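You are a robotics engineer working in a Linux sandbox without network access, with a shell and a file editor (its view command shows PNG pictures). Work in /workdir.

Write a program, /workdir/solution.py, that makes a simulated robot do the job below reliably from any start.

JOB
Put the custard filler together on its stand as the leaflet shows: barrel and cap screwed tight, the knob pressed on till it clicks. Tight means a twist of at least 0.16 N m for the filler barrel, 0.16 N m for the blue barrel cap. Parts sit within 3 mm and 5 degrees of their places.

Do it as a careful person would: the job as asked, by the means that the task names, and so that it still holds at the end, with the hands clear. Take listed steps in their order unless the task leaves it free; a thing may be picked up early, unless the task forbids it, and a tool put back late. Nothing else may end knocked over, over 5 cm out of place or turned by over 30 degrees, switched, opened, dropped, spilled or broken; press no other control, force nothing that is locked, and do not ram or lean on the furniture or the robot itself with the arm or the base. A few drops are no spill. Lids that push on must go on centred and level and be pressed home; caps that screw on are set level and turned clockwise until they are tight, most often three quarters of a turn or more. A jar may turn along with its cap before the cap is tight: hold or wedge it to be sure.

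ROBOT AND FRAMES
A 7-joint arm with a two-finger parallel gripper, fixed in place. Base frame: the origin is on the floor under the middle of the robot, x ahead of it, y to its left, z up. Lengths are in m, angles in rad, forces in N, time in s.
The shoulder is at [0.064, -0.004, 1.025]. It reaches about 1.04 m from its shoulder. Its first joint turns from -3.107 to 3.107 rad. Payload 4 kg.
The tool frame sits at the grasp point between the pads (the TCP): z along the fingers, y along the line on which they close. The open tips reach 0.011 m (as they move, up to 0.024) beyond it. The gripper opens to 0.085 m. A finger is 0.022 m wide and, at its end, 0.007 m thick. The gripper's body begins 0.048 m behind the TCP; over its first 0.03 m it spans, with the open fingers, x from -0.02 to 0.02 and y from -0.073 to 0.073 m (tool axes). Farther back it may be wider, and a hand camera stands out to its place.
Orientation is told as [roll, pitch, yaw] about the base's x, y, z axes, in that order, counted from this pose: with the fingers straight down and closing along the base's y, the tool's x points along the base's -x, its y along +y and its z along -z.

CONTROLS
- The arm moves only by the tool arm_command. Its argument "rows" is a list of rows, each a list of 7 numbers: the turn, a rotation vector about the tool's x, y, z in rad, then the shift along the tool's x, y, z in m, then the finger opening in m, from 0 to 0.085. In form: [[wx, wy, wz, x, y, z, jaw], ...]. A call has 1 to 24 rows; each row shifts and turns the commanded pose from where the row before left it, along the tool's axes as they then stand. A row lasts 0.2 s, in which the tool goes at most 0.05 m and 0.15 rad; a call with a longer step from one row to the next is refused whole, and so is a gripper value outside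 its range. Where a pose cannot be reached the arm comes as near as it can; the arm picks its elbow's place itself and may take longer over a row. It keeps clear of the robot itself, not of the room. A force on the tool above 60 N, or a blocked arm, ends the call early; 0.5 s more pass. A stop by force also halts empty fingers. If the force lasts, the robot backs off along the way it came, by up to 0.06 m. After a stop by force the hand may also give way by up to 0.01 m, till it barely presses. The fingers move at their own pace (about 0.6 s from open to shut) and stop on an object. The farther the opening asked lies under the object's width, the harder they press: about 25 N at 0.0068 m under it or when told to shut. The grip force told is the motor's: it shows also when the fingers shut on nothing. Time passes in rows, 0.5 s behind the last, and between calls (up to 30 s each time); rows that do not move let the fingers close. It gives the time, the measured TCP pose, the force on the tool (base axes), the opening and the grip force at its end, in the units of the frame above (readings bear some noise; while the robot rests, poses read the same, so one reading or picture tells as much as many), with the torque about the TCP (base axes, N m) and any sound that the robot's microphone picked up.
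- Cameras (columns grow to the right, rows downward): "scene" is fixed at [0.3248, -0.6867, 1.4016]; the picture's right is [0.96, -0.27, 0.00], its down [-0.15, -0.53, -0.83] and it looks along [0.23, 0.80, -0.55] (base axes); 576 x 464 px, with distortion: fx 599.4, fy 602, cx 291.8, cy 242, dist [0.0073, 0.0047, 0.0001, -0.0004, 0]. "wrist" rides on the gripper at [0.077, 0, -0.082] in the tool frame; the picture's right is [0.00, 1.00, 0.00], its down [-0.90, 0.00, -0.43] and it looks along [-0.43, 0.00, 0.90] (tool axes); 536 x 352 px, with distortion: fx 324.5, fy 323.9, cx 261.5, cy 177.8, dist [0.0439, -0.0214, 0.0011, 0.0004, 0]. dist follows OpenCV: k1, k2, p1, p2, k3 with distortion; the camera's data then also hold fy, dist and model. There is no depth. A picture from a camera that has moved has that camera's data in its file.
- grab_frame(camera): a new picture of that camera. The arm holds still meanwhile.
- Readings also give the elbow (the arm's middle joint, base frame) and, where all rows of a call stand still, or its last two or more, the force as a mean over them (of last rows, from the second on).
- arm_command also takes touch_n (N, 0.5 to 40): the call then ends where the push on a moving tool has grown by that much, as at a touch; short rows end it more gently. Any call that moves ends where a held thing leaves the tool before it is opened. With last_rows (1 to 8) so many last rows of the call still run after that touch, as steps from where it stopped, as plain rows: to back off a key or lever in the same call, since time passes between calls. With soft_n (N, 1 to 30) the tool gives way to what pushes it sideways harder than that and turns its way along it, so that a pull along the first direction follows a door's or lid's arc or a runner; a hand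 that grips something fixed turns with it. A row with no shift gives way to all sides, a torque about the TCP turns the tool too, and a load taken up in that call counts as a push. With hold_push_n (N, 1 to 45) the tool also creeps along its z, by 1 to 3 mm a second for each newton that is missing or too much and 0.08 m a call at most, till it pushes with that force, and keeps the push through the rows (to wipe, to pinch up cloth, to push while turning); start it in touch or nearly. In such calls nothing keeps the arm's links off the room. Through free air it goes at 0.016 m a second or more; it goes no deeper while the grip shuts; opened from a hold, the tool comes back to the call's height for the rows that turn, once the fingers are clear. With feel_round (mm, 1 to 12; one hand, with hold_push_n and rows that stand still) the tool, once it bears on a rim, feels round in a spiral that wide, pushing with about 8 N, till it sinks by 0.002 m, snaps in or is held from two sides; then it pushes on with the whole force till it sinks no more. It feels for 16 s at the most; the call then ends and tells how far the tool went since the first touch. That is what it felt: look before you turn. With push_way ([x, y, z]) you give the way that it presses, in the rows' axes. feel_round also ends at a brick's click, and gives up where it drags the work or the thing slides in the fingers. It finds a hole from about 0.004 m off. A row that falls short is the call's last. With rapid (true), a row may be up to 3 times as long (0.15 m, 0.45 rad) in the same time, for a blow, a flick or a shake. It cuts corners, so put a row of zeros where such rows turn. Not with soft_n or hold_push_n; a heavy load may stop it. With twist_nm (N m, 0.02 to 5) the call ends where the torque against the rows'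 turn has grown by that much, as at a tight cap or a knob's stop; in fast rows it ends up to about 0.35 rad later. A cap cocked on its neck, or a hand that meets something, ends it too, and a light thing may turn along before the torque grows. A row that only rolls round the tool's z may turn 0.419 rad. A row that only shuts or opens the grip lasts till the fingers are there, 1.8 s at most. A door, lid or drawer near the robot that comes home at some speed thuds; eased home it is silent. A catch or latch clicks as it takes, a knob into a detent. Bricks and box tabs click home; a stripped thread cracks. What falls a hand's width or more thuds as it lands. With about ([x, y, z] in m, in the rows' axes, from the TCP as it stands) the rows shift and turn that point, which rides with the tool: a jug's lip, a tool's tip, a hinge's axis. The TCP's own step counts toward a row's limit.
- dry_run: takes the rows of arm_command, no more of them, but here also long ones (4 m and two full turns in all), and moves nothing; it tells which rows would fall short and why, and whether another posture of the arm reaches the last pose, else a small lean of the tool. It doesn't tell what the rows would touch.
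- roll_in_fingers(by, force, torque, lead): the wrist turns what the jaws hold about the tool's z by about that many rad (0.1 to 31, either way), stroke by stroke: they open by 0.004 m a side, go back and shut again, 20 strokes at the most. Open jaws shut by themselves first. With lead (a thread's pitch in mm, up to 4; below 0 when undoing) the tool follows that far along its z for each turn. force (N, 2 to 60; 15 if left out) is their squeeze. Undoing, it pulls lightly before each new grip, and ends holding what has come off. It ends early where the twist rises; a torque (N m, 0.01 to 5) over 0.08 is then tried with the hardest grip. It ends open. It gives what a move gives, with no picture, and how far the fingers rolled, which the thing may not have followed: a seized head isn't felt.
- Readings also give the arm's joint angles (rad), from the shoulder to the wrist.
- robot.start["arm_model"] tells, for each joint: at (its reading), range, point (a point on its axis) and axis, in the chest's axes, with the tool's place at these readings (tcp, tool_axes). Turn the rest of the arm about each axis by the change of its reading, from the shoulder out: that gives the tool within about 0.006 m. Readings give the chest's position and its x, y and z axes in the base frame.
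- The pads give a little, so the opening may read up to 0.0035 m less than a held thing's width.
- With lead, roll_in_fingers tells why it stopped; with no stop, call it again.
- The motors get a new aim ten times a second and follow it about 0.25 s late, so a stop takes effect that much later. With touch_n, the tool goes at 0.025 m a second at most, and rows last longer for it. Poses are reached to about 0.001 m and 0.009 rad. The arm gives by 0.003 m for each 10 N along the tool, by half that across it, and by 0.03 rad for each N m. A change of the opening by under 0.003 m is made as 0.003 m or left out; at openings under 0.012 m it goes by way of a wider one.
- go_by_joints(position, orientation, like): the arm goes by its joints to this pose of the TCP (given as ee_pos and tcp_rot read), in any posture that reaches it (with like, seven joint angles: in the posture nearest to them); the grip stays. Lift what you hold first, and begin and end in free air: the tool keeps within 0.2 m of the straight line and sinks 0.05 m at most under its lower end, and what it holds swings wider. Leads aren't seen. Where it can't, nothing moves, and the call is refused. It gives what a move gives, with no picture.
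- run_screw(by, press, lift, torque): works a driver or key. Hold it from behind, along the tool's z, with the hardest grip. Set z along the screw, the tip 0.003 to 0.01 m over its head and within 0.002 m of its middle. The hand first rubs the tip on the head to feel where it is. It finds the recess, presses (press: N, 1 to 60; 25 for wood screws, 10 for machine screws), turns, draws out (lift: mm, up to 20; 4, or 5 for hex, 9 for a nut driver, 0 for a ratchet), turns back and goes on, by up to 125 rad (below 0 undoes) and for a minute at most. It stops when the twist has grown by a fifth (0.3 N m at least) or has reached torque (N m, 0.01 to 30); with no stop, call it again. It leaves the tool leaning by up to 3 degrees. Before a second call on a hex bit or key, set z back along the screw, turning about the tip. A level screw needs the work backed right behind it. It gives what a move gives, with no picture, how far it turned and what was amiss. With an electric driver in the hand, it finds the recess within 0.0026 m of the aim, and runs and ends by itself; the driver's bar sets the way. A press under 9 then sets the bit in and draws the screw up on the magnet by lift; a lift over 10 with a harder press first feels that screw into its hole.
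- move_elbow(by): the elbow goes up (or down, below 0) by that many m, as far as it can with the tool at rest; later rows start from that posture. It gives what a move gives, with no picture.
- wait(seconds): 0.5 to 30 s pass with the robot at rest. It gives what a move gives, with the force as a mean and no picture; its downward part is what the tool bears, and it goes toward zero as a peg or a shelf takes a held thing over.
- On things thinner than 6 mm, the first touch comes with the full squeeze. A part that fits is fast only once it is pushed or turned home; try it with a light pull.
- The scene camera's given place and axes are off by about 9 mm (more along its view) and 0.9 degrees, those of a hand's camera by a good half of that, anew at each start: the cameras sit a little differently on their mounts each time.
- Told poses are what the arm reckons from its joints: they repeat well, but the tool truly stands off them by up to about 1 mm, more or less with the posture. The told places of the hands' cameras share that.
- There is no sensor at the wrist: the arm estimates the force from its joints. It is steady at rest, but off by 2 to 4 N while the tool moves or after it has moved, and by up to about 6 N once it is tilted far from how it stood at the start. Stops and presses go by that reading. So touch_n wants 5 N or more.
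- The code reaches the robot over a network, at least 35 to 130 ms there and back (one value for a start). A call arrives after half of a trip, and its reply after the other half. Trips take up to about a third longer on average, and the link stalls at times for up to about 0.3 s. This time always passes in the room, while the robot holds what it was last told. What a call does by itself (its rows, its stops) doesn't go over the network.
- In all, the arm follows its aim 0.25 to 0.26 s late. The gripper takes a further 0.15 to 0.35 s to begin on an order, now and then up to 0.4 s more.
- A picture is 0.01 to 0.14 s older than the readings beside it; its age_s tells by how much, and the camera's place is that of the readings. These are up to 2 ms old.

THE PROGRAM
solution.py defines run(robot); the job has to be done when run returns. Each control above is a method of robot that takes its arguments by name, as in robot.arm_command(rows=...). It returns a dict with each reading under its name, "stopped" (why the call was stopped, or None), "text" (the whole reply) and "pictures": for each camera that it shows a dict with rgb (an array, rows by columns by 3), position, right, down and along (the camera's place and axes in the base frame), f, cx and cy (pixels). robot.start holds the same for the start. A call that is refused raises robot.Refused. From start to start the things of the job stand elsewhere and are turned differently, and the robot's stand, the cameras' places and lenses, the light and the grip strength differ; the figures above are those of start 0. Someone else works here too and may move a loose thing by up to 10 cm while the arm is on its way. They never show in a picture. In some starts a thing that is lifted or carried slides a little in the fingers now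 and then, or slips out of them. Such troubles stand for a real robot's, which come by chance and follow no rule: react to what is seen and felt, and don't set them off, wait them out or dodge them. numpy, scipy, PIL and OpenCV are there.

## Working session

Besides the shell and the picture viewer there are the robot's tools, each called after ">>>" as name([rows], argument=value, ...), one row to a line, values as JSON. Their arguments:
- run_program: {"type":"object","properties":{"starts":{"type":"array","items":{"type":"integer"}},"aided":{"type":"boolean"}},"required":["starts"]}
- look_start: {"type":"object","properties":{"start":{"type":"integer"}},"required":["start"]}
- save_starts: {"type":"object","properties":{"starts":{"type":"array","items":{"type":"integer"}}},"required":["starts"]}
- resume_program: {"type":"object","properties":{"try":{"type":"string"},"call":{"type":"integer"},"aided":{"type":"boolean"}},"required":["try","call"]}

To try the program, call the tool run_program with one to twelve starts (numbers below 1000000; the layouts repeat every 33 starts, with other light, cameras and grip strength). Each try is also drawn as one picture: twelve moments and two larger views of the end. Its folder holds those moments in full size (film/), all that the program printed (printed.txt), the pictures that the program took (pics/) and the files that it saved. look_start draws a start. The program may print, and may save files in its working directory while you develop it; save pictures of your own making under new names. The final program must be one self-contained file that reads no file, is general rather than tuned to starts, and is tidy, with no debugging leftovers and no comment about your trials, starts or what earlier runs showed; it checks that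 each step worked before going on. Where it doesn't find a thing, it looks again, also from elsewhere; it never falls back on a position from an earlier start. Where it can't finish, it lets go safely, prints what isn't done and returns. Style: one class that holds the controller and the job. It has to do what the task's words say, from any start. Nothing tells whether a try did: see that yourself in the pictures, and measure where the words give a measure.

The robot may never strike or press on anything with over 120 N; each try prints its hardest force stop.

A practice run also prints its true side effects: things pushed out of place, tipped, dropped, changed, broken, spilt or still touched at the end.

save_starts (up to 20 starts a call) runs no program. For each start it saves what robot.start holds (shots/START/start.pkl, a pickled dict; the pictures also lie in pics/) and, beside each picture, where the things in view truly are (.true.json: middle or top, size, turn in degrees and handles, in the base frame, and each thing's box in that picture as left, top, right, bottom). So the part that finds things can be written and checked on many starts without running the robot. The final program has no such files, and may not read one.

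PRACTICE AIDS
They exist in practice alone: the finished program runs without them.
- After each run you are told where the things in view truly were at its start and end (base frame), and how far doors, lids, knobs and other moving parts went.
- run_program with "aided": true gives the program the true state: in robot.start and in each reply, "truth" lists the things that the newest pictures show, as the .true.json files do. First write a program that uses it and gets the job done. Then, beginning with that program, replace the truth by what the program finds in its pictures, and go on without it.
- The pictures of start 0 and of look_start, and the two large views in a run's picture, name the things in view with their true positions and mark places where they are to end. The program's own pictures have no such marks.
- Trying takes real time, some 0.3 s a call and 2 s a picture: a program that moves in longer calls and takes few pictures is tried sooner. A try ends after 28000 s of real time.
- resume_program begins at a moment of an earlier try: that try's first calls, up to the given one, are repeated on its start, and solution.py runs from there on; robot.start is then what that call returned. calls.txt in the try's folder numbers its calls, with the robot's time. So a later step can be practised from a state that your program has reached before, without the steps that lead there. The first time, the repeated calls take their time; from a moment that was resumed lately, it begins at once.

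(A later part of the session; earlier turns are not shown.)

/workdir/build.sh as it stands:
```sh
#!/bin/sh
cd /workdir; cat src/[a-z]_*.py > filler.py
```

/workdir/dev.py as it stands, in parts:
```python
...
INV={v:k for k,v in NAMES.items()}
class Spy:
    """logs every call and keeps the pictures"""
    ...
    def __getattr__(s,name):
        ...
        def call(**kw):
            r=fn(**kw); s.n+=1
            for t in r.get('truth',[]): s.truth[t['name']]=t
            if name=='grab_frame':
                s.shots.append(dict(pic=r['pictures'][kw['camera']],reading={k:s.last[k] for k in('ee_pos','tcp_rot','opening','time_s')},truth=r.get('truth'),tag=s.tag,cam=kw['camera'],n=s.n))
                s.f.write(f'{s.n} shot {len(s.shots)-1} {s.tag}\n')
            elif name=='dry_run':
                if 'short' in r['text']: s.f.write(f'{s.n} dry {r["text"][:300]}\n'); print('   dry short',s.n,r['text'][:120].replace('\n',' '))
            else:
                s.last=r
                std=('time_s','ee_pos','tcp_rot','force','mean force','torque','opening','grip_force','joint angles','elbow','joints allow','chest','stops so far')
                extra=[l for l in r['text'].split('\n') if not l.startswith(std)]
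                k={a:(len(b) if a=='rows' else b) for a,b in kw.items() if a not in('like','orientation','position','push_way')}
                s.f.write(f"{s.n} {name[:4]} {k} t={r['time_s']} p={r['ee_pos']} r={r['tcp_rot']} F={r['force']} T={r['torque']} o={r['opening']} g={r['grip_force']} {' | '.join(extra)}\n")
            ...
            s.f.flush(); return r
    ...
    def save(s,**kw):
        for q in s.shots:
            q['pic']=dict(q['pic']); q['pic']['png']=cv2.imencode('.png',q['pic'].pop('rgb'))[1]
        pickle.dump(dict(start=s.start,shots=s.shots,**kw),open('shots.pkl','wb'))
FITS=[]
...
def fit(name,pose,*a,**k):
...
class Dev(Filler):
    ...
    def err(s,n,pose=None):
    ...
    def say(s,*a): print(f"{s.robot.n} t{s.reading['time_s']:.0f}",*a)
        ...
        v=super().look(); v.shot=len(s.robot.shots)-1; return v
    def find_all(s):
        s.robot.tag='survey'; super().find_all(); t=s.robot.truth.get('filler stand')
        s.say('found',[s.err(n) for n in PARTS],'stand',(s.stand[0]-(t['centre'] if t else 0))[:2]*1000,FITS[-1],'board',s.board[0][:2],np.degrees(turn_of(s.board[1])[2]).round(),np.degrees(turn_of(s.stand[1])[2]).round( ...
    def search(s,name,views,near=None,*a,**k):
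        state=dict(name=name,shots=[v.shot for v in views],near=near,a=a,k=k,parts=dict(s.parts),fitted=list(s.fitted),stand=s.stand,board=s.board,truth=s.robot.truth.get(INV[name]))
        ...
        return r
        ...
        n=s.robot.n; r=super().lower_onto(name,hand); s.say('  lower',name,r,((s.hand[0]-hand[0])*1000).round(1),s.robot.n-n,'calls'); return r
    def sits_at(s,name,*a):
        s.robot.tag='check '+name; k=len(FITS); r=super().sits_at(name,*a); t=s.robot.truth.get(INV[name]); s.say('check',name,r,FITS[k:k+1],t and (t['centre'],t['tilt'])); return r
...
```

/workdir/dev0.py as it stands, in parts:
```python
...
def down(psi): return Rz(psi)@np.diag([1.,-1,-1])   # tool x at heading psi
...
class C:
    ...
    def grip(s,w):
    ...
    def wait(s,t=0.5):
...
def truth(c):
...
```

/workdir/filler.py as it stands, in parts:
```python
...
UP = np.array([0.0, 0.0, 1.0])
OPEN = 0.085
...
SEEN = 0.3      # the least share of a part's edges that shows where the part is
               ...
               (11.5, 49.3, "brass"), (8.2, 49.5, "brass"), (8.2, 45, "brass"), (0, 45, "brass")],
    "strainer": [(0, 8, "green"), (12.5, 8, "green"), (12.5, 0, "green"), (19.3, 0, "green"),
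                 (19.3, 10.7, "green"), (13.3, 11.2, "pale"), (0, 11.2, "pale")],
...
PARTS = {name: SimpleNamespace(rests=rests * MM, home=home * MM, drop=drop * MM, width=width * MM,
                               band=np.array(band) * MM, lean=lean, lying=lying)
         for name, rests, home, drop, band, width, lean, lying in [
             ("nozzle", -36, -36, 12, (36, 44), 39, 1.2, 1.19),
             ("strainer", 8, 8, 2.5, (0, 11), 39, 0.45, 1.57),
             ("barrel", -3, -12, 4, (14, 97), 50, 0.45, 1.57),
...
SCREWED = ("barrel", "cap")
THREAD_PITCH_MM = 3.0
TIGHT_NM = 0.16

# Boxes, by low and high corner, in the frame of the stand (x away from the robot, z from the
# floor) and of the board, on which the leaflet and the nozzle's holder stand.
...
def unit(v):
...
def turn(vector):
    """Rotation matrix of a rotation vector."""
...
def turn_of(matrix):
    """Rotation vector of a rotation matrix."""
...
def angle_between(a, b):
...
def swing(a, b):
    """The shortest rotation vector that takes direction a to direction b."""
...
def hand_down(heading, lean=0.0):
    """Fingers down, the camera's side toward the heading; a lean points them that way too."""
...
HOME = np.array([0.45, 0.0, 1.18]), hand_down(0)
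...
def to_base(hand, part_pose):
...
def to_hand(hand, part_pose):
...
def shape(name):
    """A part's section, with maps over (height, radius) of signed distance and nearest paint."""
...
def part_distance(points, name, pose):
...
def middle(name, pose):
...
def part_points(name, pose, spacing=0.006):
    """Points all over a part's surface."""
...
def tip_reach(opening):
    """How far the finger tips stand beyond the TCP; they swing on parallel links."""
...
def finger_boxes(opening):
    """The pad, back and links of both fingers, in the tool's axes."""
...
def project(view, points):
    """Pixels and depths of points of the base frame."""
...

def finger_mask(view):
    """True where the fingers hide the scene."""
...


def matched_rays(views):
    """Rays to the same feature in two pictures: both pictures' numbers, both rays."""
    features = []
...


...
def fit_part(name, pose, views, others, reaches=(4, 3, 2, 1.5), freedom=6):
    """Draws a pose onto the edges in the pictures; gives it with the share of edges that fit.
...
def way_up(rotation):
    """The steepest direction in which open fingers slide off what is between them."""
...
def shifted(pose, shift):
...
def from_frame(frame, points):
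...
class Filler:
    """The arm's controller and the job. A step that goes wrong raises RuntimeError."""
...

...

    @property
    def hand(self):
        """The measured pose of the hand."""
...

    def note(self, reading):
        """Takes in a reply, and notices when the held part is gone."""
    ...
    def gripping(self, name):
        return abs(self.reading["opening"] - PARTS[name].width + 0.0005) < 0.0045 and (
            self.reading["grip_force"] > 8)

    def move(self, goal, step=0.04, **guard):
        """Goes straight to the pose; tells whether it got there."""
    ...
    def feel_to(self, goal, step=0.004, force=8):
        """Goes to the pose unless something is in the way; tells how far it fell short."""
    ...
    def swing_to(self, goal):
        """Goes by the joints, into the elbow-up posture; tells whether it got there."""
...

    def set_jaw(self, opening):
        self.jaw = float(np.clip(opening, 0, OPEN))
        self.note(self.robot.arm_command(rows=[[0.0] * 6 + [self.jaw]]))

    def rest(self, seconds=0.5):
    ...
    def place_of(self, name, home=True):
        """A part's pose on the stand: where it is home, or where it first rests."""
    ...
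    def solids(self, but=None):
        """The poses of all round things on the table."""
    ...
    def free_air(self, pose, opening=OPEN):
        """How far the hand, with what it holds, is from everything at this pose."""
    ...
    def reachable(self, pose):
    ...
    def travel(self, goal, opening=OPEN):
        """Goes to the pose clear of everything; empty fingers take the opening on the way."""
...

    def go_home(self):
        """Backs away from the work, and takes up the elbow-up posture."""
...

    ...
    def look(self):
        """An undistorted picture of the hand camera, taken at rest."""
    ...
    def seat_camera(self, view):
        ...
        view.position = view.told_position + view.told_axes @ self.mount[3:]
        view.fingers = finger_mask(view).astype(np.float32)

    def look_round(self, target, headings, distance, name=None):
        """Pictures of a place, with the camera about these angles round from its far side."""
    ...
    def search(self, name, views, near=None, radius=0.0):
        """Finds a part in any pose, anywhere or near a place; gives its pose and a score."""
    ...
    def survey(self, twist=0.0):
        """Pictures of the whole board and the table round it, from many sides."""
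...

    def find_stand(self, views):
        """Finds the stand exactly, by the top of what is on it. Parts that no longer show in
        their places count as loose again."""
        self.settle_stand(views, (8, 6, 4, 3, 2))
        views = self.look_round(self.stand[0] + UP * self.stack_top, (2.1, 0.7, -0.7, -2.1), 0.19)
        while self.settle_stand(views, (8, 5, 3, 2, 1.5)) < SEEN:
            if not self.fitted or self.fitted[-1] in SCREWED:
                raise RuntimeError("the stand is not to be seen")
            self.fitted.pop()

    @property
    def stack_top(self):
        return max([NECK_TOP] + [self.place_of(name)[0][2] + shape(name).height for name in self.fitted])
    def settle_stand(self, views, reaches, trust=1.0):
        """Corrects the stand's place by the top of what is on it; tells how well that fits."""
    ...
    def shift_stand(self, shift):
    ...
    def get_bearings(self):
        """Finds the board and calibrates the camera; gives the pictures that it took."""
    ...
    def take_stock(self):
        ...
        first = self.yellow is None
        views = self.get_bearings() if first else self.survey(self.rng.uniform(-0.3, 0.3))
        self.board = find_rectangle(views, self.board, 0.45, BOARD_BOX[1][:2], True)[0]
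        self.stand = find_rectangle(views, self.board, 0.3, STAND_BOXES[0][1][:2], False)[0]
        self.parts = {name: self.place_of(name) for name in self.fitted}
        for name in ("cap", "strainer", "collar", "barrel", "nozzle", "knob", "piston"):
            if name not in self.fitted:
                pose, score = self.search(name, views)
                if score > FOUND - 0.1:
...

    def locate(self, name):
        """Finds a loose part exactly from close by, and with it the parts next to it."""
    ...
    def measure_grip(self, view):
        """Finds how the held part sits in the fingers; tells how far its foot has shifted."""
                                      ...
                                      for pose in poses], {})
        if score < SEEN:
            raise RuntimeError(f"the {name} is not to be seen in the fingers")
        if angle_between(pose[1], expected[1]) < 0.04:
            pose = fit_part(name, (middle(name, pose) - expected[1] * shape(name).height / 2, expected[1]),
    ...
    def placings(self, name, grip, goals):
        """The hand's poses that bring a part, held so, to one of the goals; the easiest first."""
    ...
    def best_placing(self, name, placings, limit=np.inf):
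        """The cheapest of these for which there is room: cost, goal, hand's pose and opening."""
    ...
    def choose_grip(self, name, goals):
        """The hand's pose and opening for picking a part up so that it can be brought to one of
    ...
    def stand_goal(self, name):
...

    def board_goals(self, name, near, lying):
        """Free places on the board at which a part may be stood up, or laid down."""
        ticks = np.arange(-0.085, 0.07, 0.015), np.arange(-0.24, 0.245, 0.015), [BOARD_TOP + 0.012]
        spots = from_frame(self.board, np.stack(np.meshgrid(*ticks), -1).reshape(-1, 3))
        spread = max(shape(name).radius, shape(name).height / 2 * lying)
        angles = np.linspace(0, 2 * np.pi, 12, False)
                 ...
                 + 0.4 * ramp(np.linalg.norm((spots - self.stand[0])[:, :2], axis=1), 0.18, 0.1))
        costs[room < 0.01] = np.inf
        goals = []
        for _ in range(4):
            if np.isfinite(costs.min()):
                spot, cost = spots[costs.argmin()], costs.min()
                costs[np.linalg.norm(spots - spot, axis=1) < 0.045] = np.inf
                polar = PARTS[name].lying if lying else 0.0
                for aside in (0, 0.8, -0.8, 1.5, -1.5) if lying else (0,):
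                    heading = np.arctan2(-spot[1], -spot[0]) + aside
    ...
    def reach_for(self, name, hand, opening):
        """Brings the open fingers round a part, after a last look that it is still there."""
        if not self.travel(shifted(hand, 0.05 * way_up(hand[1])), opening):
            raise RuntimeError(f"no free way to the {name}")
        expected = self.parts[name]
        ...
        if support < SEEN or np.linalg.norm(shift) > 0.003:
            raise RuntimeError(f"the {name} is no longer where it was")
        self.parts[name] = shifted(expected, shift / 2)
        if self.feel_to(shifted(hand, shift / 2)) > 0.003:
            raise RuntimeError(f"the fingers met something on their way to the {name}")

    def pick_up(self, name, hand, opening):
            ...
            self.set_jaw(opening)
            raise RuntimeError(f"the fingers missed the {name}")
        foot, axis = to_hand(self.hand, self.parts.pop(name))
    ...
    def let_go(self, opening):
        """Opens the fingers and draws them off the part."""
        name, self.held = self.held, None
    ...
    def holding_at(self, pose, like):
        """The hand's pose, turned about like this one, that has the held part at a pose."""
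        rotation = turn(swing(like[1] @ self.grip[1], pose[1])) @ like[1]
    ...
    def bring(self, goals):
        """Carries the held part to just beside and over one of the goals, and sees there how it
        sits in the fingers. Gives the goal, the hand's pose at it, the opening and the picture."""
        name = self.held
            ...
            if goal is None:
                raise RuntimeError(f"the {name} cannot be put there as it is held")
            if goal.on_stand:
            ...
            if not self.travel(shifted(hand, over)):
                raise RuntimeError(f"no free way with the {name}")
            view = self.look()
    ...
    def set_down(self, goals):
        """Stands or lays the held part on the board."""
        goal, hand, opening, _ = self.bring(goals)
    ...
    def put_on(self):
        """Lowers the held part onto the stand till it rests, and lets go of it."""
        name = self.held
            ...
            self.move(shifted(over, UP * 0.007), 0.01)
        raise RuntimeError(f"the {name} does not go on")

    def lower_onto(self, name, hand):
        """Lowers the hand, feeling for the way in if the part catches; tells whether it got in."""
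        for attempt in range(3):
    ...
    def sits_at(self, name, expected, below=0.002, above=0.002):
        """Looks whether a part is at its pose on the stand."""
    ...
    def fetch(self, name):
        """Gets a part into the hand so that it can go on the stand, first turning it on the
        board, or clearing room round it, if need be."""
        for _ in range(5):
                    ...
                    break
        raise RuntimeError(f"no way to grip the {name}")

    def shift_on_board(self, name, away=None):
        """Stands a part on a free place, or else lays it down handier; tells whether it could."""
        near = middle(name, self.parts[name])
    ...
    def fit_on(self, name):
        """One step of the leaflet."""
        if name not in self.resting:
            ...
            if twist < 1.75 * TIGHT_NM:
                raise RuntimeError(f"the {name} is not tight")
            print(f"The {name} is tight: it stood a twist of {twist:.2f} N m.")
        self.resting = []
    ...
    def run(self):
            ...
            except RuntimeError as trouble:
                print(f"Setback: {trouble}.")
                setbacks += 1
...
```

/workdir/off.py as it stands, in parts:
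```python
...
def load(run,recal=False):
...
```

```bash
cd /workdir; python - <<'EOF'
p='src/f_see.py'; s=open(p).read()
old=s[s.index("    def find_stand(self"):s.index("    @property\n    def stack_top")]
new='''    def find_stand(self, views):
        """Finds the stand exactly, by the top of what is on it, looking closer if that is not
        clear. Parts that no longer show in their places count as loose again."""
        if self.settle_stand(views, (8, 6, 4, 3, 2, 1.5)) > 0.55 or self.held:
            return
        views = self.look_round(self.stand[0] + UP * self.stack_top, (2.1, 0.7, -0.7, -2.1), 0.19)
        while self.settle_stand(views, (8, 5, 3, 2, 1.5)) < SEEN:
            if not self.fitted or self.fitted[-1] in SCREWED:
                raise RuntimeError("the stand is not to be seen")
            del self.parts[self.fitted.pop()]

'''
s=s.replace(old,new)
s=s.replace('''        views = self.get_bearings() if first else self.survey(self.rng.uniform(-0.3, 0.3))
''','''        views = self.get_bearings() if first else self.survey(self.rng.uniform(-0.3, 0.3))
        if len(views) < 3:
            raise RuntimeError("no place to look from")
        for view in views if self.held else ():
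            blot(view.fingers, view, part_points(self.held, to_base(view.hand, self.grip)))
''')
s=s.replace("            if name not in self.fitted:\n                pose, score = self.search(name, views)","            if name not in self.fitted and name != self.held:\n                pose, score = self.search(name, views)")
s=s.replace("        view.fingers = finger_mask(view).astype(np.float32)\n","""        view.fingers = np.zeros(view.rgb.shape[:2], np.uint8)
        for box in finger_boxes(view.opening):
            blot(view.fingers, view, from_frame(view.hand, list(itertools.product(*zip(*box)))))
""")
s=s.replace('''        if score < SEEN:
            raise RuntimeError(f"the {name} is not to be seen in the fingers")
''','''        if score < SEEN:
            return np.inf
''')
open(p,'w').write(s)
p='src/c_vision.py'; s=open(p).read()
old=s[s.index("def finger_mask"):s.index("def matched_rays")]
new='''def blot(mask, view, points):
    """Marks the pixels that a convex thing with these corners hides."""
    hull = cv2.convexHull(np.clip(project(view, points)[0], -3000, 3000).astype(np.int32))
    cv2.fillConvexPoly(mask, hull, 1)
    cv2.polylines(mask, [hull], True, 1, 7)


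'''
s=s.replace(old,new); open(p,'w').write(s)

p='src/e_ctl.py'; s=open(p).read()
s=s.replace('''    def set_jaw(self, opening):
        self.jaw = float(np.clip(opening, 0, OPEN))
        self.note(self.robot.arm_command(rows=[[0.0] * 6 + [self.jaw]]))
''','''    def command(self, rows, **options):
        """Runs rows whose outcome is left to the arm's feel."""
        self.jaw = rows[-1][6]
        self.note(self.robot.arm_command(rows=np.array(rows, float).tolist(), **options))
        self.aim = self.hand

    def set_jaw(self, opening):
        self.jaw = float(np.clip(opening, 0, OPEN))
        self.note(self.robot.arm_command(rows=[[0.0] * 6 + [self.jaw]]))
''')
old=s[s.index("    def go_home"):]
new='''    def back_off(self):
        """Draws the hand up, leaning it outward where the arm needs that to get so high."""
        outward = np.arctan2(self.aim[0][1], self.aim[0][0])
        for lean in (0.0, 0.12, 0.24, 0.36):
            goal = (self.aim[0] + 0.05 * way_up(self.aim[1]),
                    hand_down(outward, lean) @ hand_down(outward).T @ self.aim[1])
            if self.reachable(goal):
                return self.move(goal, 0.012)
        return self.move(shifted(self.aim, 0.05 * way_up(self.aim[1])), 0.012)

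    def go_home(self):
        """Gets clear of the work, and takes up the elbow-up posture."""
        if self.free_air(self.aim) < 0.03:
            self.back_off()
        if not self.travel(HOME):
            inward = -unit(self.aim[0] * [1, 1, 0])
            self.move(shifted(self.aim, 0.08 * inward + UP * max(0, 1.12 - self.aim[0][2])), 0.02)
        self.swing_to(HOME)

'''
s=s.replace(old,new); open(p,'w').write(s)
EOF
cat > src/h_job.py <<'EOF'
    # ------------------------------------------------------------ handling

    def reach_for(self, name, hand, opening):
        """Brings the open fingers round a part, after a last look that it is still there."""
        if not self.travel(shifted(hand, 0.05 * way_up(hand[1])), opening):
            raise RuntimeError(f"no free way to the {name}")
        expected = self.parts[name]
        pose, support = fit_part(name, expected, [self.look()], self.solids(name), (3, 2, 1.5), 2)
        shift = pose[0] - expected[0]
        if support < SEEN or np.linalg.norm(shift) > 0.003:
            raise RuntimeError(f"the {name} is no longer where it was")
        self.parts[name] = shifted(expected, shift / 2)
        if self.feel_to(shifted(hand, shift / 2)) > 0.003:
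            raise RuntimeError(f"the fingers met something on their way to the {name}")

    def pick_up(self, name, hand, opening):
        self.reach_for(name, hand, opening)
        self.handled.add(name)
        self.set_jaw(PARTS[name].width - 0.009)
        self.rest()
        if not self.gripping(name):
            self.set_jaw(opening)
            raise RuntimeError(f"the fingers missed the {name}")
        foot, axis = to_hand(self.hand, self.parts.pop(name))
        touched = foot + axis * np.clip((UP * 0.015 - foot) @ axis, *PARTS[name].band)
        self.held, self.grip = name, (foot - [0, touched[1], 0], axis)
        self.move(shifted(self.aim, UP * 0.05), 0.012)

    def let_go(self, opening):
        """Opens the fingers and draws them off the part."""
        name, self.held = self.held, None
        if name:
            self.parts[name] = to_base(self.hand, self.grip)
        self.set_jaw(opening)
        self.back_off()

    def holding_at(self, pose, like):
        """The hand's pose, turned about like this one, that has the held part at a pose."""
        rotation = turn(swing(like[1] @ self.grip[1], pose[1])) @ like[1]
        return pose[0] - rotation @ self.grip[0], rotation

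    def bring(self, goals):
        """Carries the held part to just beside and over one of the goals, and sees there how it
        sits in the fingers. Gives the goal, the hand's pose at it, the opening and the picture."""
        name = self.held
        for attempt in range(4):
            _, goal, hand, opening = self.best_placing(name, self.placings(name, self.grip, goals))
            if goal is None:
                raise RuntimeError(f"the {name} cannot be put there as it is held")
            if goal.on_stand:
                back = -unit(np.cross(hand[1][:, 1], -UP) * [1, 1, 0])
                over = UP * (self.stack_top + 0.015 - goal.pose[0][2]) + 0.045 * back
            else:
                over = UP * 0.03
            if not self.travel(shifted(hand, over + UP * 0.004 * attempt)):
                raise RuntimeError(f"no free way with the {name}")
            view = self.look()
            if self.measure_grip(view) < 0.004 or (attempt > 1 and not goal.on_stand):
                return goal, self.holding_at(goal.pose, hand), opening, view
        raise RuntimeError(f"it is not clear how the {name} sits in the fingers")

    def set_down(self, goals):
        """Stands or lays the held part on the board."""
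        goal, hand, opening, _ = self.bring(goals)
        self.move(shifted(hand, UP * 0.015), 0.01)
        self.feel_to(shifted(hand, -UP * 0.003), 0.0015, 6)
        self.let_go(opening)

    def put_on(self):
        """Lowers the held part onto the stand till it rests, and lets go of it."""
        name = self.held
        self.offered.add(name)
        for _ in range(4):
            _, hand, opening, view = self.bring(self.stand_goal(name))
            before = self.stand[0]
            if (self.settle_stand([view], (5, 3, 2, 1.5), 0.5) < SEEN
                    or np.linalg.norm(self.stand[0] - before) > 0.0015):
                print("The stand is not as it was: looking for it again.")
                self.take_stock()
                continue
            rest = self.place_of(name, home=False)
            hand = self.holding_at(rest, hand)
            over = shifted(hand, UP * (self.stack_top - rest[0][2] + 0.008))
            self.move(shifted(over, UP * 0.007), 0.015)
            self.move(over, 0.01)
            if self.lower_onto(name, hand):
                if name == "knob":
                    self.press_knob()
                self.let_go(opening)
                return
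            self.move(shifted(over, UP * 0.007), 0.01)
        raise RuntimeError(f"the {name} does not go on")

    def lower_onto(self, name, hand):
        """Lowers the hand, feeling for the way in if the part catches; tells whether it got in."""
        for attempt in range(3):
            self.feel_to((np.r_[self.aim[0][:2], hand[0][2] - 0.004], self.aim[1]), 0.003, 7)
            if self.hand[0][2] - hand[0][2] < PARTS[name].drop + 0.001:
                return True
            if attempt < 2:
                self.command([[0] * 6 + [self.jaw]] * 3, hold_push_n=8, feel_round=4,
                             push_way=(self.aim[1].T @ -UP).tolist())
        return False

    def press_knob(self):
        """Pushes the knob down, in the fingers or under their tips, till it clicks."""
        for force in (28, 38):
            self.move(shifted(self.aim, -UP * 0.02), 0.0015, touch_n=force)
            self.clicked = self.clicked or any(word in self.reading["text"] for word in ("snap", "click"))
            if self.clicked:
                return

    def upright_over(self, height):
        """The hand's pose on the stand's axis, as upright as lets it get there from above."""
        outward = np.arctan2(self.stand[0][1], self.stand[0][0])
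        for lean in (0.0, 0.1, 0.2, 0.3, 0.4):
            hand = self.stand[0] + UP * height, hand_down(outward, lean)
            if self.reachable(shifted(hand, UP * 0.055)):
                return hand
        raise RuntimeError("the stand is out of reach")

    def press_with_tips(self):
        """Presses the knob, where it rests on the rod, with the shut fingers."""
        self.parts["knob"] = self.place_of("knob", home=False)
        top = self.parts["knob"][0][2] + shape("knob").height
        hand = self.upright_over(top + tip_reach(0.012))
        if not self.travel(shifted(hand, UP * 0.03), 0.012):
            raise RuntimeError("no free way to the knob")
        self.feel_to(shifted(hand, -UP * 0.002), 0.002)
        self.press_knob()
        self.back_off()

    def screw_down(self, name):
        """Turns a part that rests on its thread clockwise till it is tight, and gives the twist
        that it then stands. The hand pushes down meanwhile, so that the stand stays put."""
        width = PARTS[name].width
        grip_height = {"barrel": 0.076, "cap": 0.007}[name] + tip_reach(width)
        foot, home = self.parts[name][0][2], self.place_of(name)[0][2]
        self.reach_for(name, self.upright_over(foot + grip_height), width + 0.02)
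        centre = self.parts[name][0] * [1, 1, 0]
        outward = np.arctan2(centre[1], centre[0])
        step, rows, shut, apart = 0.4, 11, width - 0.008, width + 0.014
        self.move((centre + UP * (foot + grip_height), hand_down(outward)), 0.01)
        self.command([[0, 0, -step, 0, 0, 0, apart]] * (rows // 2))
        start = hand_down(outward + step * (rows // 2))
        for _ in range(7):
            self.move((centre + UP * (foot + grip_height), start), 0.01)
            self.command([[0] * 6 + [shut]] + [[0, 0, step, 0, 0, 0, shut]] * rows
                         + [[0] * 6 + [apart]] + [[0, 0, -step, 0, 0, 0, apart]] * rows,
                         hold_push_n=10, twist_nm=2 * TIGHT_NM)
            if self.reading["stopped"]:
                self.command([[0, 0, 0, 0, 0, -0.003, apart]])
                twist = self.try_twist(apart)
                if twist > 2 * TIGHT_NM:
                    break
                self.move((self.aim[0], start))
            foot = max(home, foot - rows * step / (2 * np.pi) * THREAD_PITCH)
        else:
            twist = 0.0
        self.parts[name] = centre + UP * home, UP
        self.let_go(width + 0.02)
        return twist

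    def try_twist(self, apart):
        """Turns on slowly with the hardest grip, and gives the greatest twist felt at rest."""
        self.command([[0, 0, -0.1, 0, 0, 0, apart]] * 2 + [[0, 0, 0.025, 0, 0, 0, apart]] * 2
                     + [[0] * 6 + [apart]] * 2)
        idle, twist = self.reading["torque"][2], 0.0
        self.set_jaw(0)
        for _ in range(12):
            self.command([[0, 0, 0.025, 0, 0, 0, 0]] * 2 + [[0] * 7] * 2, hold_push_n=10)
            twist = max(twist, self.reading["torque"][2] - idle)
            if twist > 2.5 * TIGHT_NM:
                break
        self.command([[0, 0, 0, 0, 0, -0.003, apart]])
        return twist

    # ------------------------------------------------------------ the job

    def height_on_stand(self, name, home):
        """Looks for a part on the stand; tells how far above home it sits, or None unless it
        sits level on the stand's axis."""
        self.parts[name] = expected = self.place_of(name, home)
        target = expected[0] + UP * max(shape(name).height / 2, shape(name).height - 0.03)
        views = self.look_round(target + UP * 0.02 * (name == "nozzle"), (1.5, -1.5), 0.2, name)
        others = self.solids(name)
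        pose, support = max((fit_part(name, shifted(self.place_of(name), UP * above), views, others, (6, 4, 3, 2, 1.5))
                             for above in {0, 0.005, PARTS[name].rests - PARTS[name].home}),
                            key=lambda fit: fit[1])
        off = middle(name, pose) - middle(name, self.place_of(name))
        if support < SEEN + 0.1 or np.linalg.norm(off[:2]) > 0.005 or angle_between(pose[1], UP) > 0.07:
            return None
        self.shift_stand(off * (0.5 if name in ("nozzle", "strainer", "piston") else 1.0))
        self.parts[name] = shifted(self.place_of(name), UP * off[2])
        return off[2]

    def rests_on_stand(self, name):
        """Whether a part is seen on the stand, between where it first rests and home."""
        before = self.parts.get(name)
        above = self.height_on_stand(name, home=False)
        if above is not None and -0.0025 < above < PARTS[name].rests - PARTS[name].home + 0.0025:
            return True
        self.parts.update({name: before} if before else {})
        return False

    def fetch(self, name):
        """Gets a part into the hand so that it can go on the stand, first turning it on the
        board, or clearing room round it, if need be."""
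        for _ in range(5):
            self.locate(name)
            choice = self.choose_grip(name, self.stand_goal(name))
            if choice:
                return self.pick_up(name, *choice)
            if not self.shift_on_board(name):
                place = middle(name, self.parts[name])
                loose = [other for other in self.parts if other != name and other not in self.fitted]
                loose.sort(key=lambda other: part_distance(place[None], other, self.parts[other])[0])
                for other in loose[:2]:
                    self.locate(other)
                    if self.shift_on_board(other, away=place):
                        break
                else:
                    break
        raise RuntimeError(f"no way to grip the {name}")

    def shift_on_board(self, name, away=None):
        """Stands a part on a free place, or else lays it down handier; tells whether it could."""
        near = middle(name, self.parts[name])
        for lying in (True,) if name == "nozzle" else (False, True):
            goals = self.board_goals(name, near, PARTS[name].lying * lying, away)
            choice = goals and self.choose_grip(name, goals)
            if choice:
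                self.pick_up(name, *choice)
                self.set_down(goals)
                return True
        return False

    def fit_on(self, name):
        """One step of the leaflet."""
        seen = (not self.held and name in self.offered and name in self.parts
                and np.linalg.norm((self.parts[name][0] - self.stand[0])[:2]) < 0.02)
        if not (seen and self.rests_on_stand(name)):
            if not self.held:
                self.fetch(name)
            self.put_on()
            if not self.rests_on_stand(name):
                raise RuntimeError(f"the {name} does not sit right on the stand")
        if name in SCREWED:
            twist = self.screw_down(name)
            if twist < 2 * TIGHT_NM:
                raise RuntimeError(f"the {name} is not tight")
            above = self.height_on_stand(name, home=True)
            if above is None or abs(above) > 0.0025:
                raise RuntimeError(f"the {name} is stuck before it is screwed home")
            print(f"The {name} is tight: it stood a twist of {twist:.2f} N m.")
        if name == "knob" and not self.clicked:
            self.press_with_tips()
            if not (self.clicked and self.rests_on_stand(name)):
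                raise RuntimeError("the knob has not clicked home")
        self.fitted.append(name)
        self.parts[name] = self.place_of(name)

    def free_hand(self):
        """Puts down what the hand holds, and gets clear of the work."""
        if self.held:
            name, near = self.held, self.aim[0]
            polars = [PARTS[name].lying] + [0.0] * (name != "nozzle")
            goals = [goal for polar in polars for goal in self.board_goals(name, near, polar)]
            if self.best_placing(name, self.placings(name, self.grip, goals))[1] is None:
                goals = self.board_goals(name, near, angle_between(self.grip[1], -UP))
            self.set_down(goals)
        elif self.reading["grip_force"] > 5:
            self.set_jaw(self.reading["opening"] + 0.014)
        if self.board:
            self.go_home()

    def run(self, unsure=True):
        """Does the job, taking stock anew after each setback."""
        setbacks = 0
        while len(self.fitted) < len(PARTS) and setbacks < MOST_SETBACKS:
            try:
                if unsure:
                    self.free_hand()
                    self.take_stock()
                unsure = False
                self.fit_on(list(PARTS)[len(self.fitted)])
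            except (RuntimeError, self.robot.Refused) as trouble:
                print(f"Setback: {trouble}.")
                self.aim, unsure, setbacks = self.hand, True, setbacks + 1
        for _ in range(3):
            try:
                self.free_hand()
                break
            except (RuntimeError, self.robot.Refused) as trouble:
                print(f"Setback: {trouble}.")
                self.aim = self.hand
        missing = [name for name in PARTS if name not in self.fitted]
        print(f"Not done: {', '.join(missing)}." if missing else "The filler is put together.")


def run(robot):
    Filler(robot).run()
EOF
python - <<'EOF'
p='/workdir/src/g_plan.py'; s=open(p).read()
s=s.replace('''    def board_goals(self, name, near, lying):
        """Free places on the board at which a part may be stood up, or laid down."""''','''    def board_goals(self, name, near, polar, away=None):
        """Free places on the board for a part with its axis at this angle from upright."""''')
s=s.replace("shape(name).height / 2 * lying)","shape(name).height / 2 * np.sin(polar))")
s=s.replace("        costs[room < 0.01] = np.inf\n","""        costs[room < 0.01] = np.inf
        if away is not None:
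            costs[np.linalg.norm((spots - away)[:, :2], axis=1) < 0.11] = np.inf
""")
s=s.replace("                polar = PARTS[name].lying if lying else 0.0\n","").replace("1.5, -1.5) if lying else (0,)","1.5, -1.5) if polar else (0,)")
open(p,'w').write(s)
p='/workdir/src/a_head.py'; s=open(p).read()
s=s.replace("THREAD_PITCH_MM = 3.0","THREAD_PITCH = 0.003").replace("TIGHT_NM = 0.16\n","TIGHT_NM = 0.16\nMOST_SETBACKS = 12\n")
open(p,'w').write(s)

s=open('/workdir/dev.py').read()
s=s.replace("""                s.shots.append(dict(pic=r['pictures'][kw['camera']],""","""                pic=dict(r['pictures'][kw['camera']]); pic['png']=cv2.imencode('.png',pic.pop('rgb'))[1]
                s.shots.append(dict(pic=pic,""")
s=s.replace("""        for q in s.shots:
            q['pic']=dict(q['pic']); q['pic']['png']=cv2.imencode('.png',q['pic'].pop('rgb'))[1]
""","")
old=s[s.index("    def find_all(s):"):s.index("    def search(s,")]
new='''    states={}
    def snap(s,label):
        import copy; s.states[s.robot.n]=(label,copy.deepcopy({k:v for k,v in s.__dict__.items() if k not in('robot','reading')}))
    def fit_on(s,name): s.snap('fit_on '+name); s.say('=====',name); super().fit_on(name)
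    def put_on(s): s.snap('put_on'); s.robot.tag='put'; super().put_on()
    def screw_down(s,name): s.snap('screw'); r=super().screw_down(name); s.say('screwed',r); return r
    def try_twist(s,*a): n=s.robot.n; r=super().try_twist(*a); s.say('  twist %.2f'%r,s.robot.n-n,'calls'); return r
    def free_hand(s): s.snap('free_hand'); s.say('free hand',s.held); super().free_hand()
    def take_stock(s):
        s.snap('take_stock'); s.robot.tag='survey'; super().take_stock(); t=s.robot.truth.get('filler stand')
        s.say('found',', '.join(s.err(n) for n in PARTS if n not in s.fitted),'board',s.board[0][:2],np.degrees(turn_of(s.board[1])[2]).round(),np.degrees(turn_of(s.stand[1])[2]).round(),'stand',s.stand[0][:2])
'''
s=s.replace(old,new)
old=s[s.index("    def sits_at(s,"):]
new='''    def height_on_stand(s,name,home):
        s.robot.tag='check '+name; k=len(FITS); r=super().height_on_stand(name,home); t=s.robot.truth.get(INV[name]); s.say('check',name,r and round(r*1000,1),FITS[k:],t and (t['centre'],t['tilt'])); return r
def main(robot,resume=None,action=None):
    sys.stdout=open('log.txt','w',buffering=1); t=time.time()
    r=Spy(robot)
    if resume:
        D=pickle.load(open(f'/workdir/runs/{resume[0]}/shots.pkl','rb')); r.start=dict(D['start']); r.start.update({k:v for k,v in robot.start.items() if k!='arm_model'}); r.n=resume[1]; r.truth={**D['truth'],**r.truth}
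    c=Dev(r)
    try:
        if resume:
            label=''
            if resume[1] in D.get('states',{}): label,state=D['states'][resume[1]]; c.__dict__.update(state)
            if 'opening' not in robot.start: c.reading=r.wait(seconds=0.5)
            if action: action(c,D)
            else: c.run(label in('free_hand','take_stock'))
        else: c.run()
    except Exception: traceback.print_exc(file=sys.stdout)
    print('real %.0f s, cpu %.0f s'%(time.time()-t,time.process_time()))
    r.save(truth=r.truth,mount=c.mount,yellow=c.yellow,events=c.events,states=c.states)
'''
s=s.replace(old,new); open('/workdir/dev.py','w').write(s)
EOF
./build.sh; python -c "import dev"; sed -n '201,206p' runs/014_start13/calls.txt
cat > solution.py <<'EOF'
import sys; sys.path.insert(0,'/workdir')
import dev
from filler import *
def action(c,D):
    e=[e for e in D['events'] if e['name']=='barrel'][-1]
    c.mount,c.yellow,c.board,c.stand=D['mount'],D['yellow'],e['board'],e['stand']; c.parts=dict(e['parts']); c.fitted=['nozzle','strainer']
    c.offered.add('barrel'); c.parts['barrel']=c.place_of('barrel',False)
    c.fit_on('barrel'); c.fit_on('piston'); c.fit_on('cap')
def run(robot): dev.main(robot,('014_start13',204),action)
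EOF
cat runs/014_start13/solution.py
```

```text
201 293.1 s grab_frame
202 293.4 s dry_run
203 298.9 s arm_command
204 300.1 s wait
205 300.2 s grab_frame
206 301.0 s dry_run
import sys; sys.path.insert(0,'/workdir')
import dev
def run(robot): dev.main(robot)
```

```bash
cd /workdir; python - <<'EOF'
p='src/h_job.py'; s=open(p).read()
old=s[s.index("        seen = (not self.held and name in self.offered"):s.index("            if not self.held:\n                self.fetch(name)")]
s=s.replace(old,"        if self.held or name not in self.offered or not self.rests_on_stand(name):\n")
s=s.replace('''        self.parts.update({name: before} if before else {})
        return False''','''        del self.parts[name]
        self.parts.update({name: before} if before else {})
        return False''')
open(p,'w').write(s)
EOF
./build.sh
```

```text
(no output)
```

>>> resume_program(try="014_start13", call=204, aided=true)

```text
start 13: the program ran to its end; ended at 656 s after 163 calls; force stops 0; side effects: none; picture: runs/015_start13/film.png
truly, at the start (base frame, m): brass nozzle middle [0.511, 0.196, 0.833], turned -75.0 degrees; green strainer middle [0.713, 0.224, 0.813], turned -105.0 degrees; piston rod middle [0.657, -0.145, 0.869], turned -54.0 degrees; red stop collar middle [0.715, -0.247, 0.824], turned 47.0 degrees; filler barrel middle [0.519, 0.11, 0.833], turned -68.0 degrees; blue barrel cap middle [0.603, 0.134, 0.817], turned -36.0 degrees; black push knob middle [0.52, -0.208, 0.823], turned -101.0 degrees; filler stand middle [0.63, -0.02, 0.847], turned -90.0 degrees
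truly, at the end (base frame, m): brass nozzle middle [0.63, -0.021, 0.875], turned -64.0 degrees; green strainer middle [0.631, -0.021, 0.899], turned -175.0 degrees; piston rod middle [0.63, -0.02, 0.969], turned -14.0 degrees; red stop collar middle [0.715, -0.247, 0.824], turned 47.0 degrees; filler barrel middle [0.63, -0.02, 0.923], turned 88.0 degrees; blue barrel cap middle [0.63, -0.02, 0.969], turned -36.0 degrees; black push knob middle [0.52, -0.208, 0.823], turned -101.0 degrees; filler stand middle [0.63, -0.02, 0.847], turned -90.0 degrees; yellow prep board middle [0.63, -0.02, 0.823], turned -90.0 degrees; filler leaflet middle [0.865, -0.02, 0.933], turned -90.0 degrees
```

```bash
cd /workdir; cut -c1-260 runs/015_start13/log.txt; grep -n -A26 -m1 "'rows': 5}" runs/015_start13/calls.log | cut -c1-250 | sed 's/the commanded pose now.*//'
```

```text
204 t300 ===== barrel
212 t310 check barrel 8.1 ['bar d[ 0.1 -0.5  2.4] 1.5d s0.49', 'bar d[0.1 0.  3.1] 0.2d s0.65', 'bar d[ 0.1  0.1 -0.9] 0.2d s0.64'] ([0.63, -0.02, 0.932], 0)
218 t320   reach bar d[-0.2  0.1 -0. ] 0.0d s0.63
235 t403   twist 0.46 4 calls
237 t406 screwed 0.45999999999999996
246 t418 check barrel -0.9 ['bar d[ 0.1 -0.2 -0.9] 0.2d s0.65', 'bar d[ 0.  -0.2 -1.9] 0.2d s0.54', 'bar d[ 0.1 -0.7 -0.8] 0.8d s0.46'] ([0.63, -0.02, 0.923], 0)
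The barrel is tight: it stood a twist of 0.46 N m.
246 t418 ===== piston
258 t432   search pis 0.6mm,0d 0.80 s0.80 2.4s 3
258 t432 located pis 0.5mm,0d
258 t432 grip piston goals 1 lean 0 tilt 0 head -110 foot [  0.      0.    114.639] open 34 0.3s
265 t449   reach pis d[ 0.3 -0.2 -0. ] 0.0d s0.76
274 t461   held ['pis d[ 0.3 -0.3  0.3] 0.2d s0.79'] 0.3 pis 0.9mm,0d
274 t461   stand bar d[0.  0.1 0. ] 0.0d s0.43 [0.3 0.2]
278 t471   lower piston True [-0.7  0.2  0.4] 2 calls
289 t486 check piston -0.0 ['pis d[-0.5  0.1 -0. ] 0.2d s0.68', 'pis d[-0.5  0.1 -5. ] 0.2d s0.67'] ([0.629, -0.02, 0.969], 0)
289 t486 ===== cap
301 t500   search cap 0.2mm,0d 0.84 s0.80 2.3s 3
301 t500 located cap 0.6mm,0d
301 t500 grip cap goals 1 lean 0 tilt 0 head -70 foot [ 0.    0.   24.82] open 80 0.7s
308 t512   reach cap d[ 0.4 -0.3 -0. ] 0.0d s0.73
317 t522   held ['cap d[ 0.   0.9 -1.5] 0.9d s0.62'] 0.8 cap 0.5mm,4d
317 t522   stand pis d[-0.2  0.2 -0. ] 0.0d s0.64 [-0.1  0.4]
321 t532   lower cap True [-0.1 -0.6  1.3] 2 calls
332 t547 check cap 7.8 ['cap d[0.5 0.  7.7] 0.1d s0.72', 'cap d[ 0.5 -0.  -1.2] 0.2d s0.73', 'cap d[0.5 0.  2.8] 0.2d s0.72'] ([0.63, -0.02, 0.978], 0)
338 t558   reach cap d[-0.3 -0.1  0. ] 0.0d s0.76
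356 t641   twist 0.75 5 calls
358 t644 screwed 0.75
367 t656 check cap -0.9 ['cap d[-0.1 -0.1 -0.9] 0.6d s0.69', 'cap d[-0.2  0.  -6.9] 1.6d s0.38', 'cap d[-0.1  0.  -5.1] 4.2d s0.64'] ([0.63, -0.02, 0.969], 0)
The cap is tight: it stood a twist of 0.75 N m.
real 575 s, cpu 14 s
13:220 arm_ {'rows': 5} t=322.7 p=[0.6305, -0.0197, 0.978] r=[0.005, 0.003, -1.166] F=[-0.1, -0.6, 0.3] T=[0.11, 0.06, -0.03] o=0.0644 g=0.1 
14-221 arm_ {'rows': 1} t=323.5 p=[0.63, -0.0196, 0.9797] r=[-0.003, 0.0, -1.176] F=[0.5, -0.1, 0.5] T=[0.01, -0.01, 0.0] o=0.0644 g=0.2 
15-222 arm_ {'rows': 24, 'hold_push_n': 10, 'twist_nm': 0.32} t=340.4 p=[0.6302, -0.0197, 0.9806] r=[-0.001, -0.002, -1.178] F=[0.8, 0.1, 1.7] T=[-0.01, 0.12, 0.0] o=0.0644 g=0.1 
16-223 arm_ {'rows': 1} t=341.2 p=[0.6301, -0.0198, 0.9758] r=[-0.002, -0.002, -1.171] F=[1.4, 0.0, 0.3] T=[0.1, 0.08, -0.04] o=0.0644 g=0.1 
17-224 arm_ {'rows': 24, 'hold_push_n': 10, 'twist_nm': 0.32} t=357.2 p=[0.6296, -0.0195, 0.9761] r=[-0.001, 0.002, -1.173] F=[1.4, 0.4, 1.4] T=[0.06, 0.13, 0.06] o=0.0641 g=0.0 
18-225 arm_ {'rows': 1} t=358.1 p=[0.63, -0.02, 0.9749] r=[-0.001, 0.002, -1.175] F=[1.2, 0.6, 1.1] T=[-0.06, 0.14, 0.06] o=0.0641 g=0.0 
19-226 arm_ {'rows': 24, 'hold_push_n': 10, 'twist_nm': 0.32} t=373.8 p=[0.6299, -0.0195, 0.9744] r=[-0.002, -0.003, -1.173] F=[-0.3, 1.2, 1.2] T=[-0.21, -0.09, -0.08] o=0.0644 g=0.2 
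20-227 arm_ {'rows': 1} t=374.6 p=[0.6305, -0.0205, 0.9733] r=[-0.004, 0.003, -1.175] F=[-0.8, 0.6, 1.0] T=[-0.08, -0.07, 0.09] o=0.0644 g=0.0 
21-228 arm_ {'rows': 24, 'hold_push_n': 10, 'twist_nm': 0.32} t=390.3 p=[0.6307, -0.0199, 0.9734] r=[-0.002, 0.002, -1.171] F=[1.2, -0.8, 2.0] T=[0.12, 0.2, -0.07] o=0.0641 g=0.0 
22-229 arm_ {'rows': 1} t=391.1 p=[0.6299, -0.0189, 0.9709] r=[-0.002, 0.0, -1.175] F=[1.5, -0.3, 2.7] T=[0.23, 0.22, 0.02] o=0.0641 g=0.1 
23-230 arm_ {'rows': 24, 'hold_push_n': 10, 'twist_nm': 0.32} t=395.4 p=[0.6303, -0.0191, 0.9697] r=[0.002, 0.007, -2.459] F=[1.3, -0.1, 2.1] T=[0.2, 0.38, -0.17] o=0.0496 g=24.6 stopped in row 5: the torque grew by the amount asked; the commanded po
24-231 arm_ {'rows': 1} t=396.8 p=[0.6302, -0.0191, 0.9728] r=[0.002, 0.007, -2.459] F=[1.8, -1.4, 0.3] T=[0.3, 0.22, 0.04] o=0.0641 g=0.1 
25-232 arm_ {'rows': 6} t=398.6 p=[0.6302, -0.0189, 0.9727] r=[0.002, 0.007, -2.302] F=[-0.4, 0.3, 1.3] T=[0.02, 0.0, 0.01] o=0.0641 g=0.0 
26-233 arm_ {'rows': 1} t=400.4 p=[0.6302, -0.0189, 0.9728] r=[0.003, 0.009, -2.302] F=[-0.4, 0.2, 1.2] T=[0.0, 0.0, 0.0] o=0.0501 g=24.8 
27-234 arm_ {'rows': 4, 'hold_push_n': 10} t=401.9 p=[0.6303, -0.0188, 0.9727] r=[0.005, 0.008, -2.344] F=[-1.1, -0.4, 9.6] T=[0.19, 0.22, 0.47] o=0.0501 g=24.8 
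28-235 arm_ {'rows': 1} t=403.3 p=[0.6302, -0.019, 0.9699] r=[0.002, 0.007, -2.354] F=[0.6, -0.8, 0.7] T=[0.1, 0.08, 0.08] o=0.0644 g=0.1 
29-236 arm_ {'rows': 1} t=404.6 p=[0.6302, -0.0189, 0.97] r=[0.003, 0.007, -2.354] F=[0.7, -0.8, 0.7] T=[0.11, 0.08, 0.08] o=0.0703 g=0.0 
30-237 arm_ {'rows': 5} t=406.3 p=[0.6304, -0.019, 1.0204] r=[0.003, 0.009, -2.354] F=[0.5, -1.0, 1.2] T=[0.13, 0.08, -0.18] o=0.0703 g=0.0 
31-239 arm_ {'rows': 1} t=407.8 p=[0.6304, -0.0193, 1.02] r=[0.003, 0.007, -2.354] F=[0.4, -1.0, 1.1] T=[0.12, 0.08, -0.18] o=0.0851 g=0.1 
32-240 arm_ {'rows': 6} t=409.7 p=[0.6314, -0.0106, 1.04] r=[0.004, 0.002, -1.674] F=[1.3, 0.1, 0.8] T=[-0.01, 0.16, -0.01] o=0.0851 g=0.1 
33-241 wait {'seconds': 0.5} t=410.9 p=[0.6313, -0.0106, 1.0402] r=[0.005, 0.002, -1.675] F=[1.2, 0.1, 0.8] T=[0.0, 0.19, -0.03] o=0.0851 g=0.1 
34-242 shot 3 check barrel
35-244 arm_ {'rows': 24} t=416.8 p=[0.6311, -0.0285, 1.0407] r=[0.0, -0.001, 1.607] F=[1.0, -0.7, 3.2] T=[0.13, 0.18, -0.09] o=0.0851 g=0.0 
36-245 wait {'seconds': 0.5} t=417.9 p=[0.6308, -0.0287, 1.0406] r=[0.0, 0.0, 1.61] F=[0.3, -0.6, 2.5] T=[0.12, 0.05, -0.11] o=0.0851 g=0.2 
37-246 shot 4 check barrel
38-248 arm_ {'rows': 5} t=420.6 p=[0.646, -0.1634, 0.9956] r=[0.005, 0.0, 1.026] F=[0.7, 1.2, 1.8] T=[0.03, 0.16, -0.15] o=0.0851 g=0.0 
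39-249 wait {'seconds': 0.5} t=421.7 p=[0.646, -0.1634, 0.9956] r=[0.004, 0.002, 1.028] F=[1.2, -0.3, 1.9] T=[0.19, 0.17, 0.0] o=0.0851 g=0.1 
```

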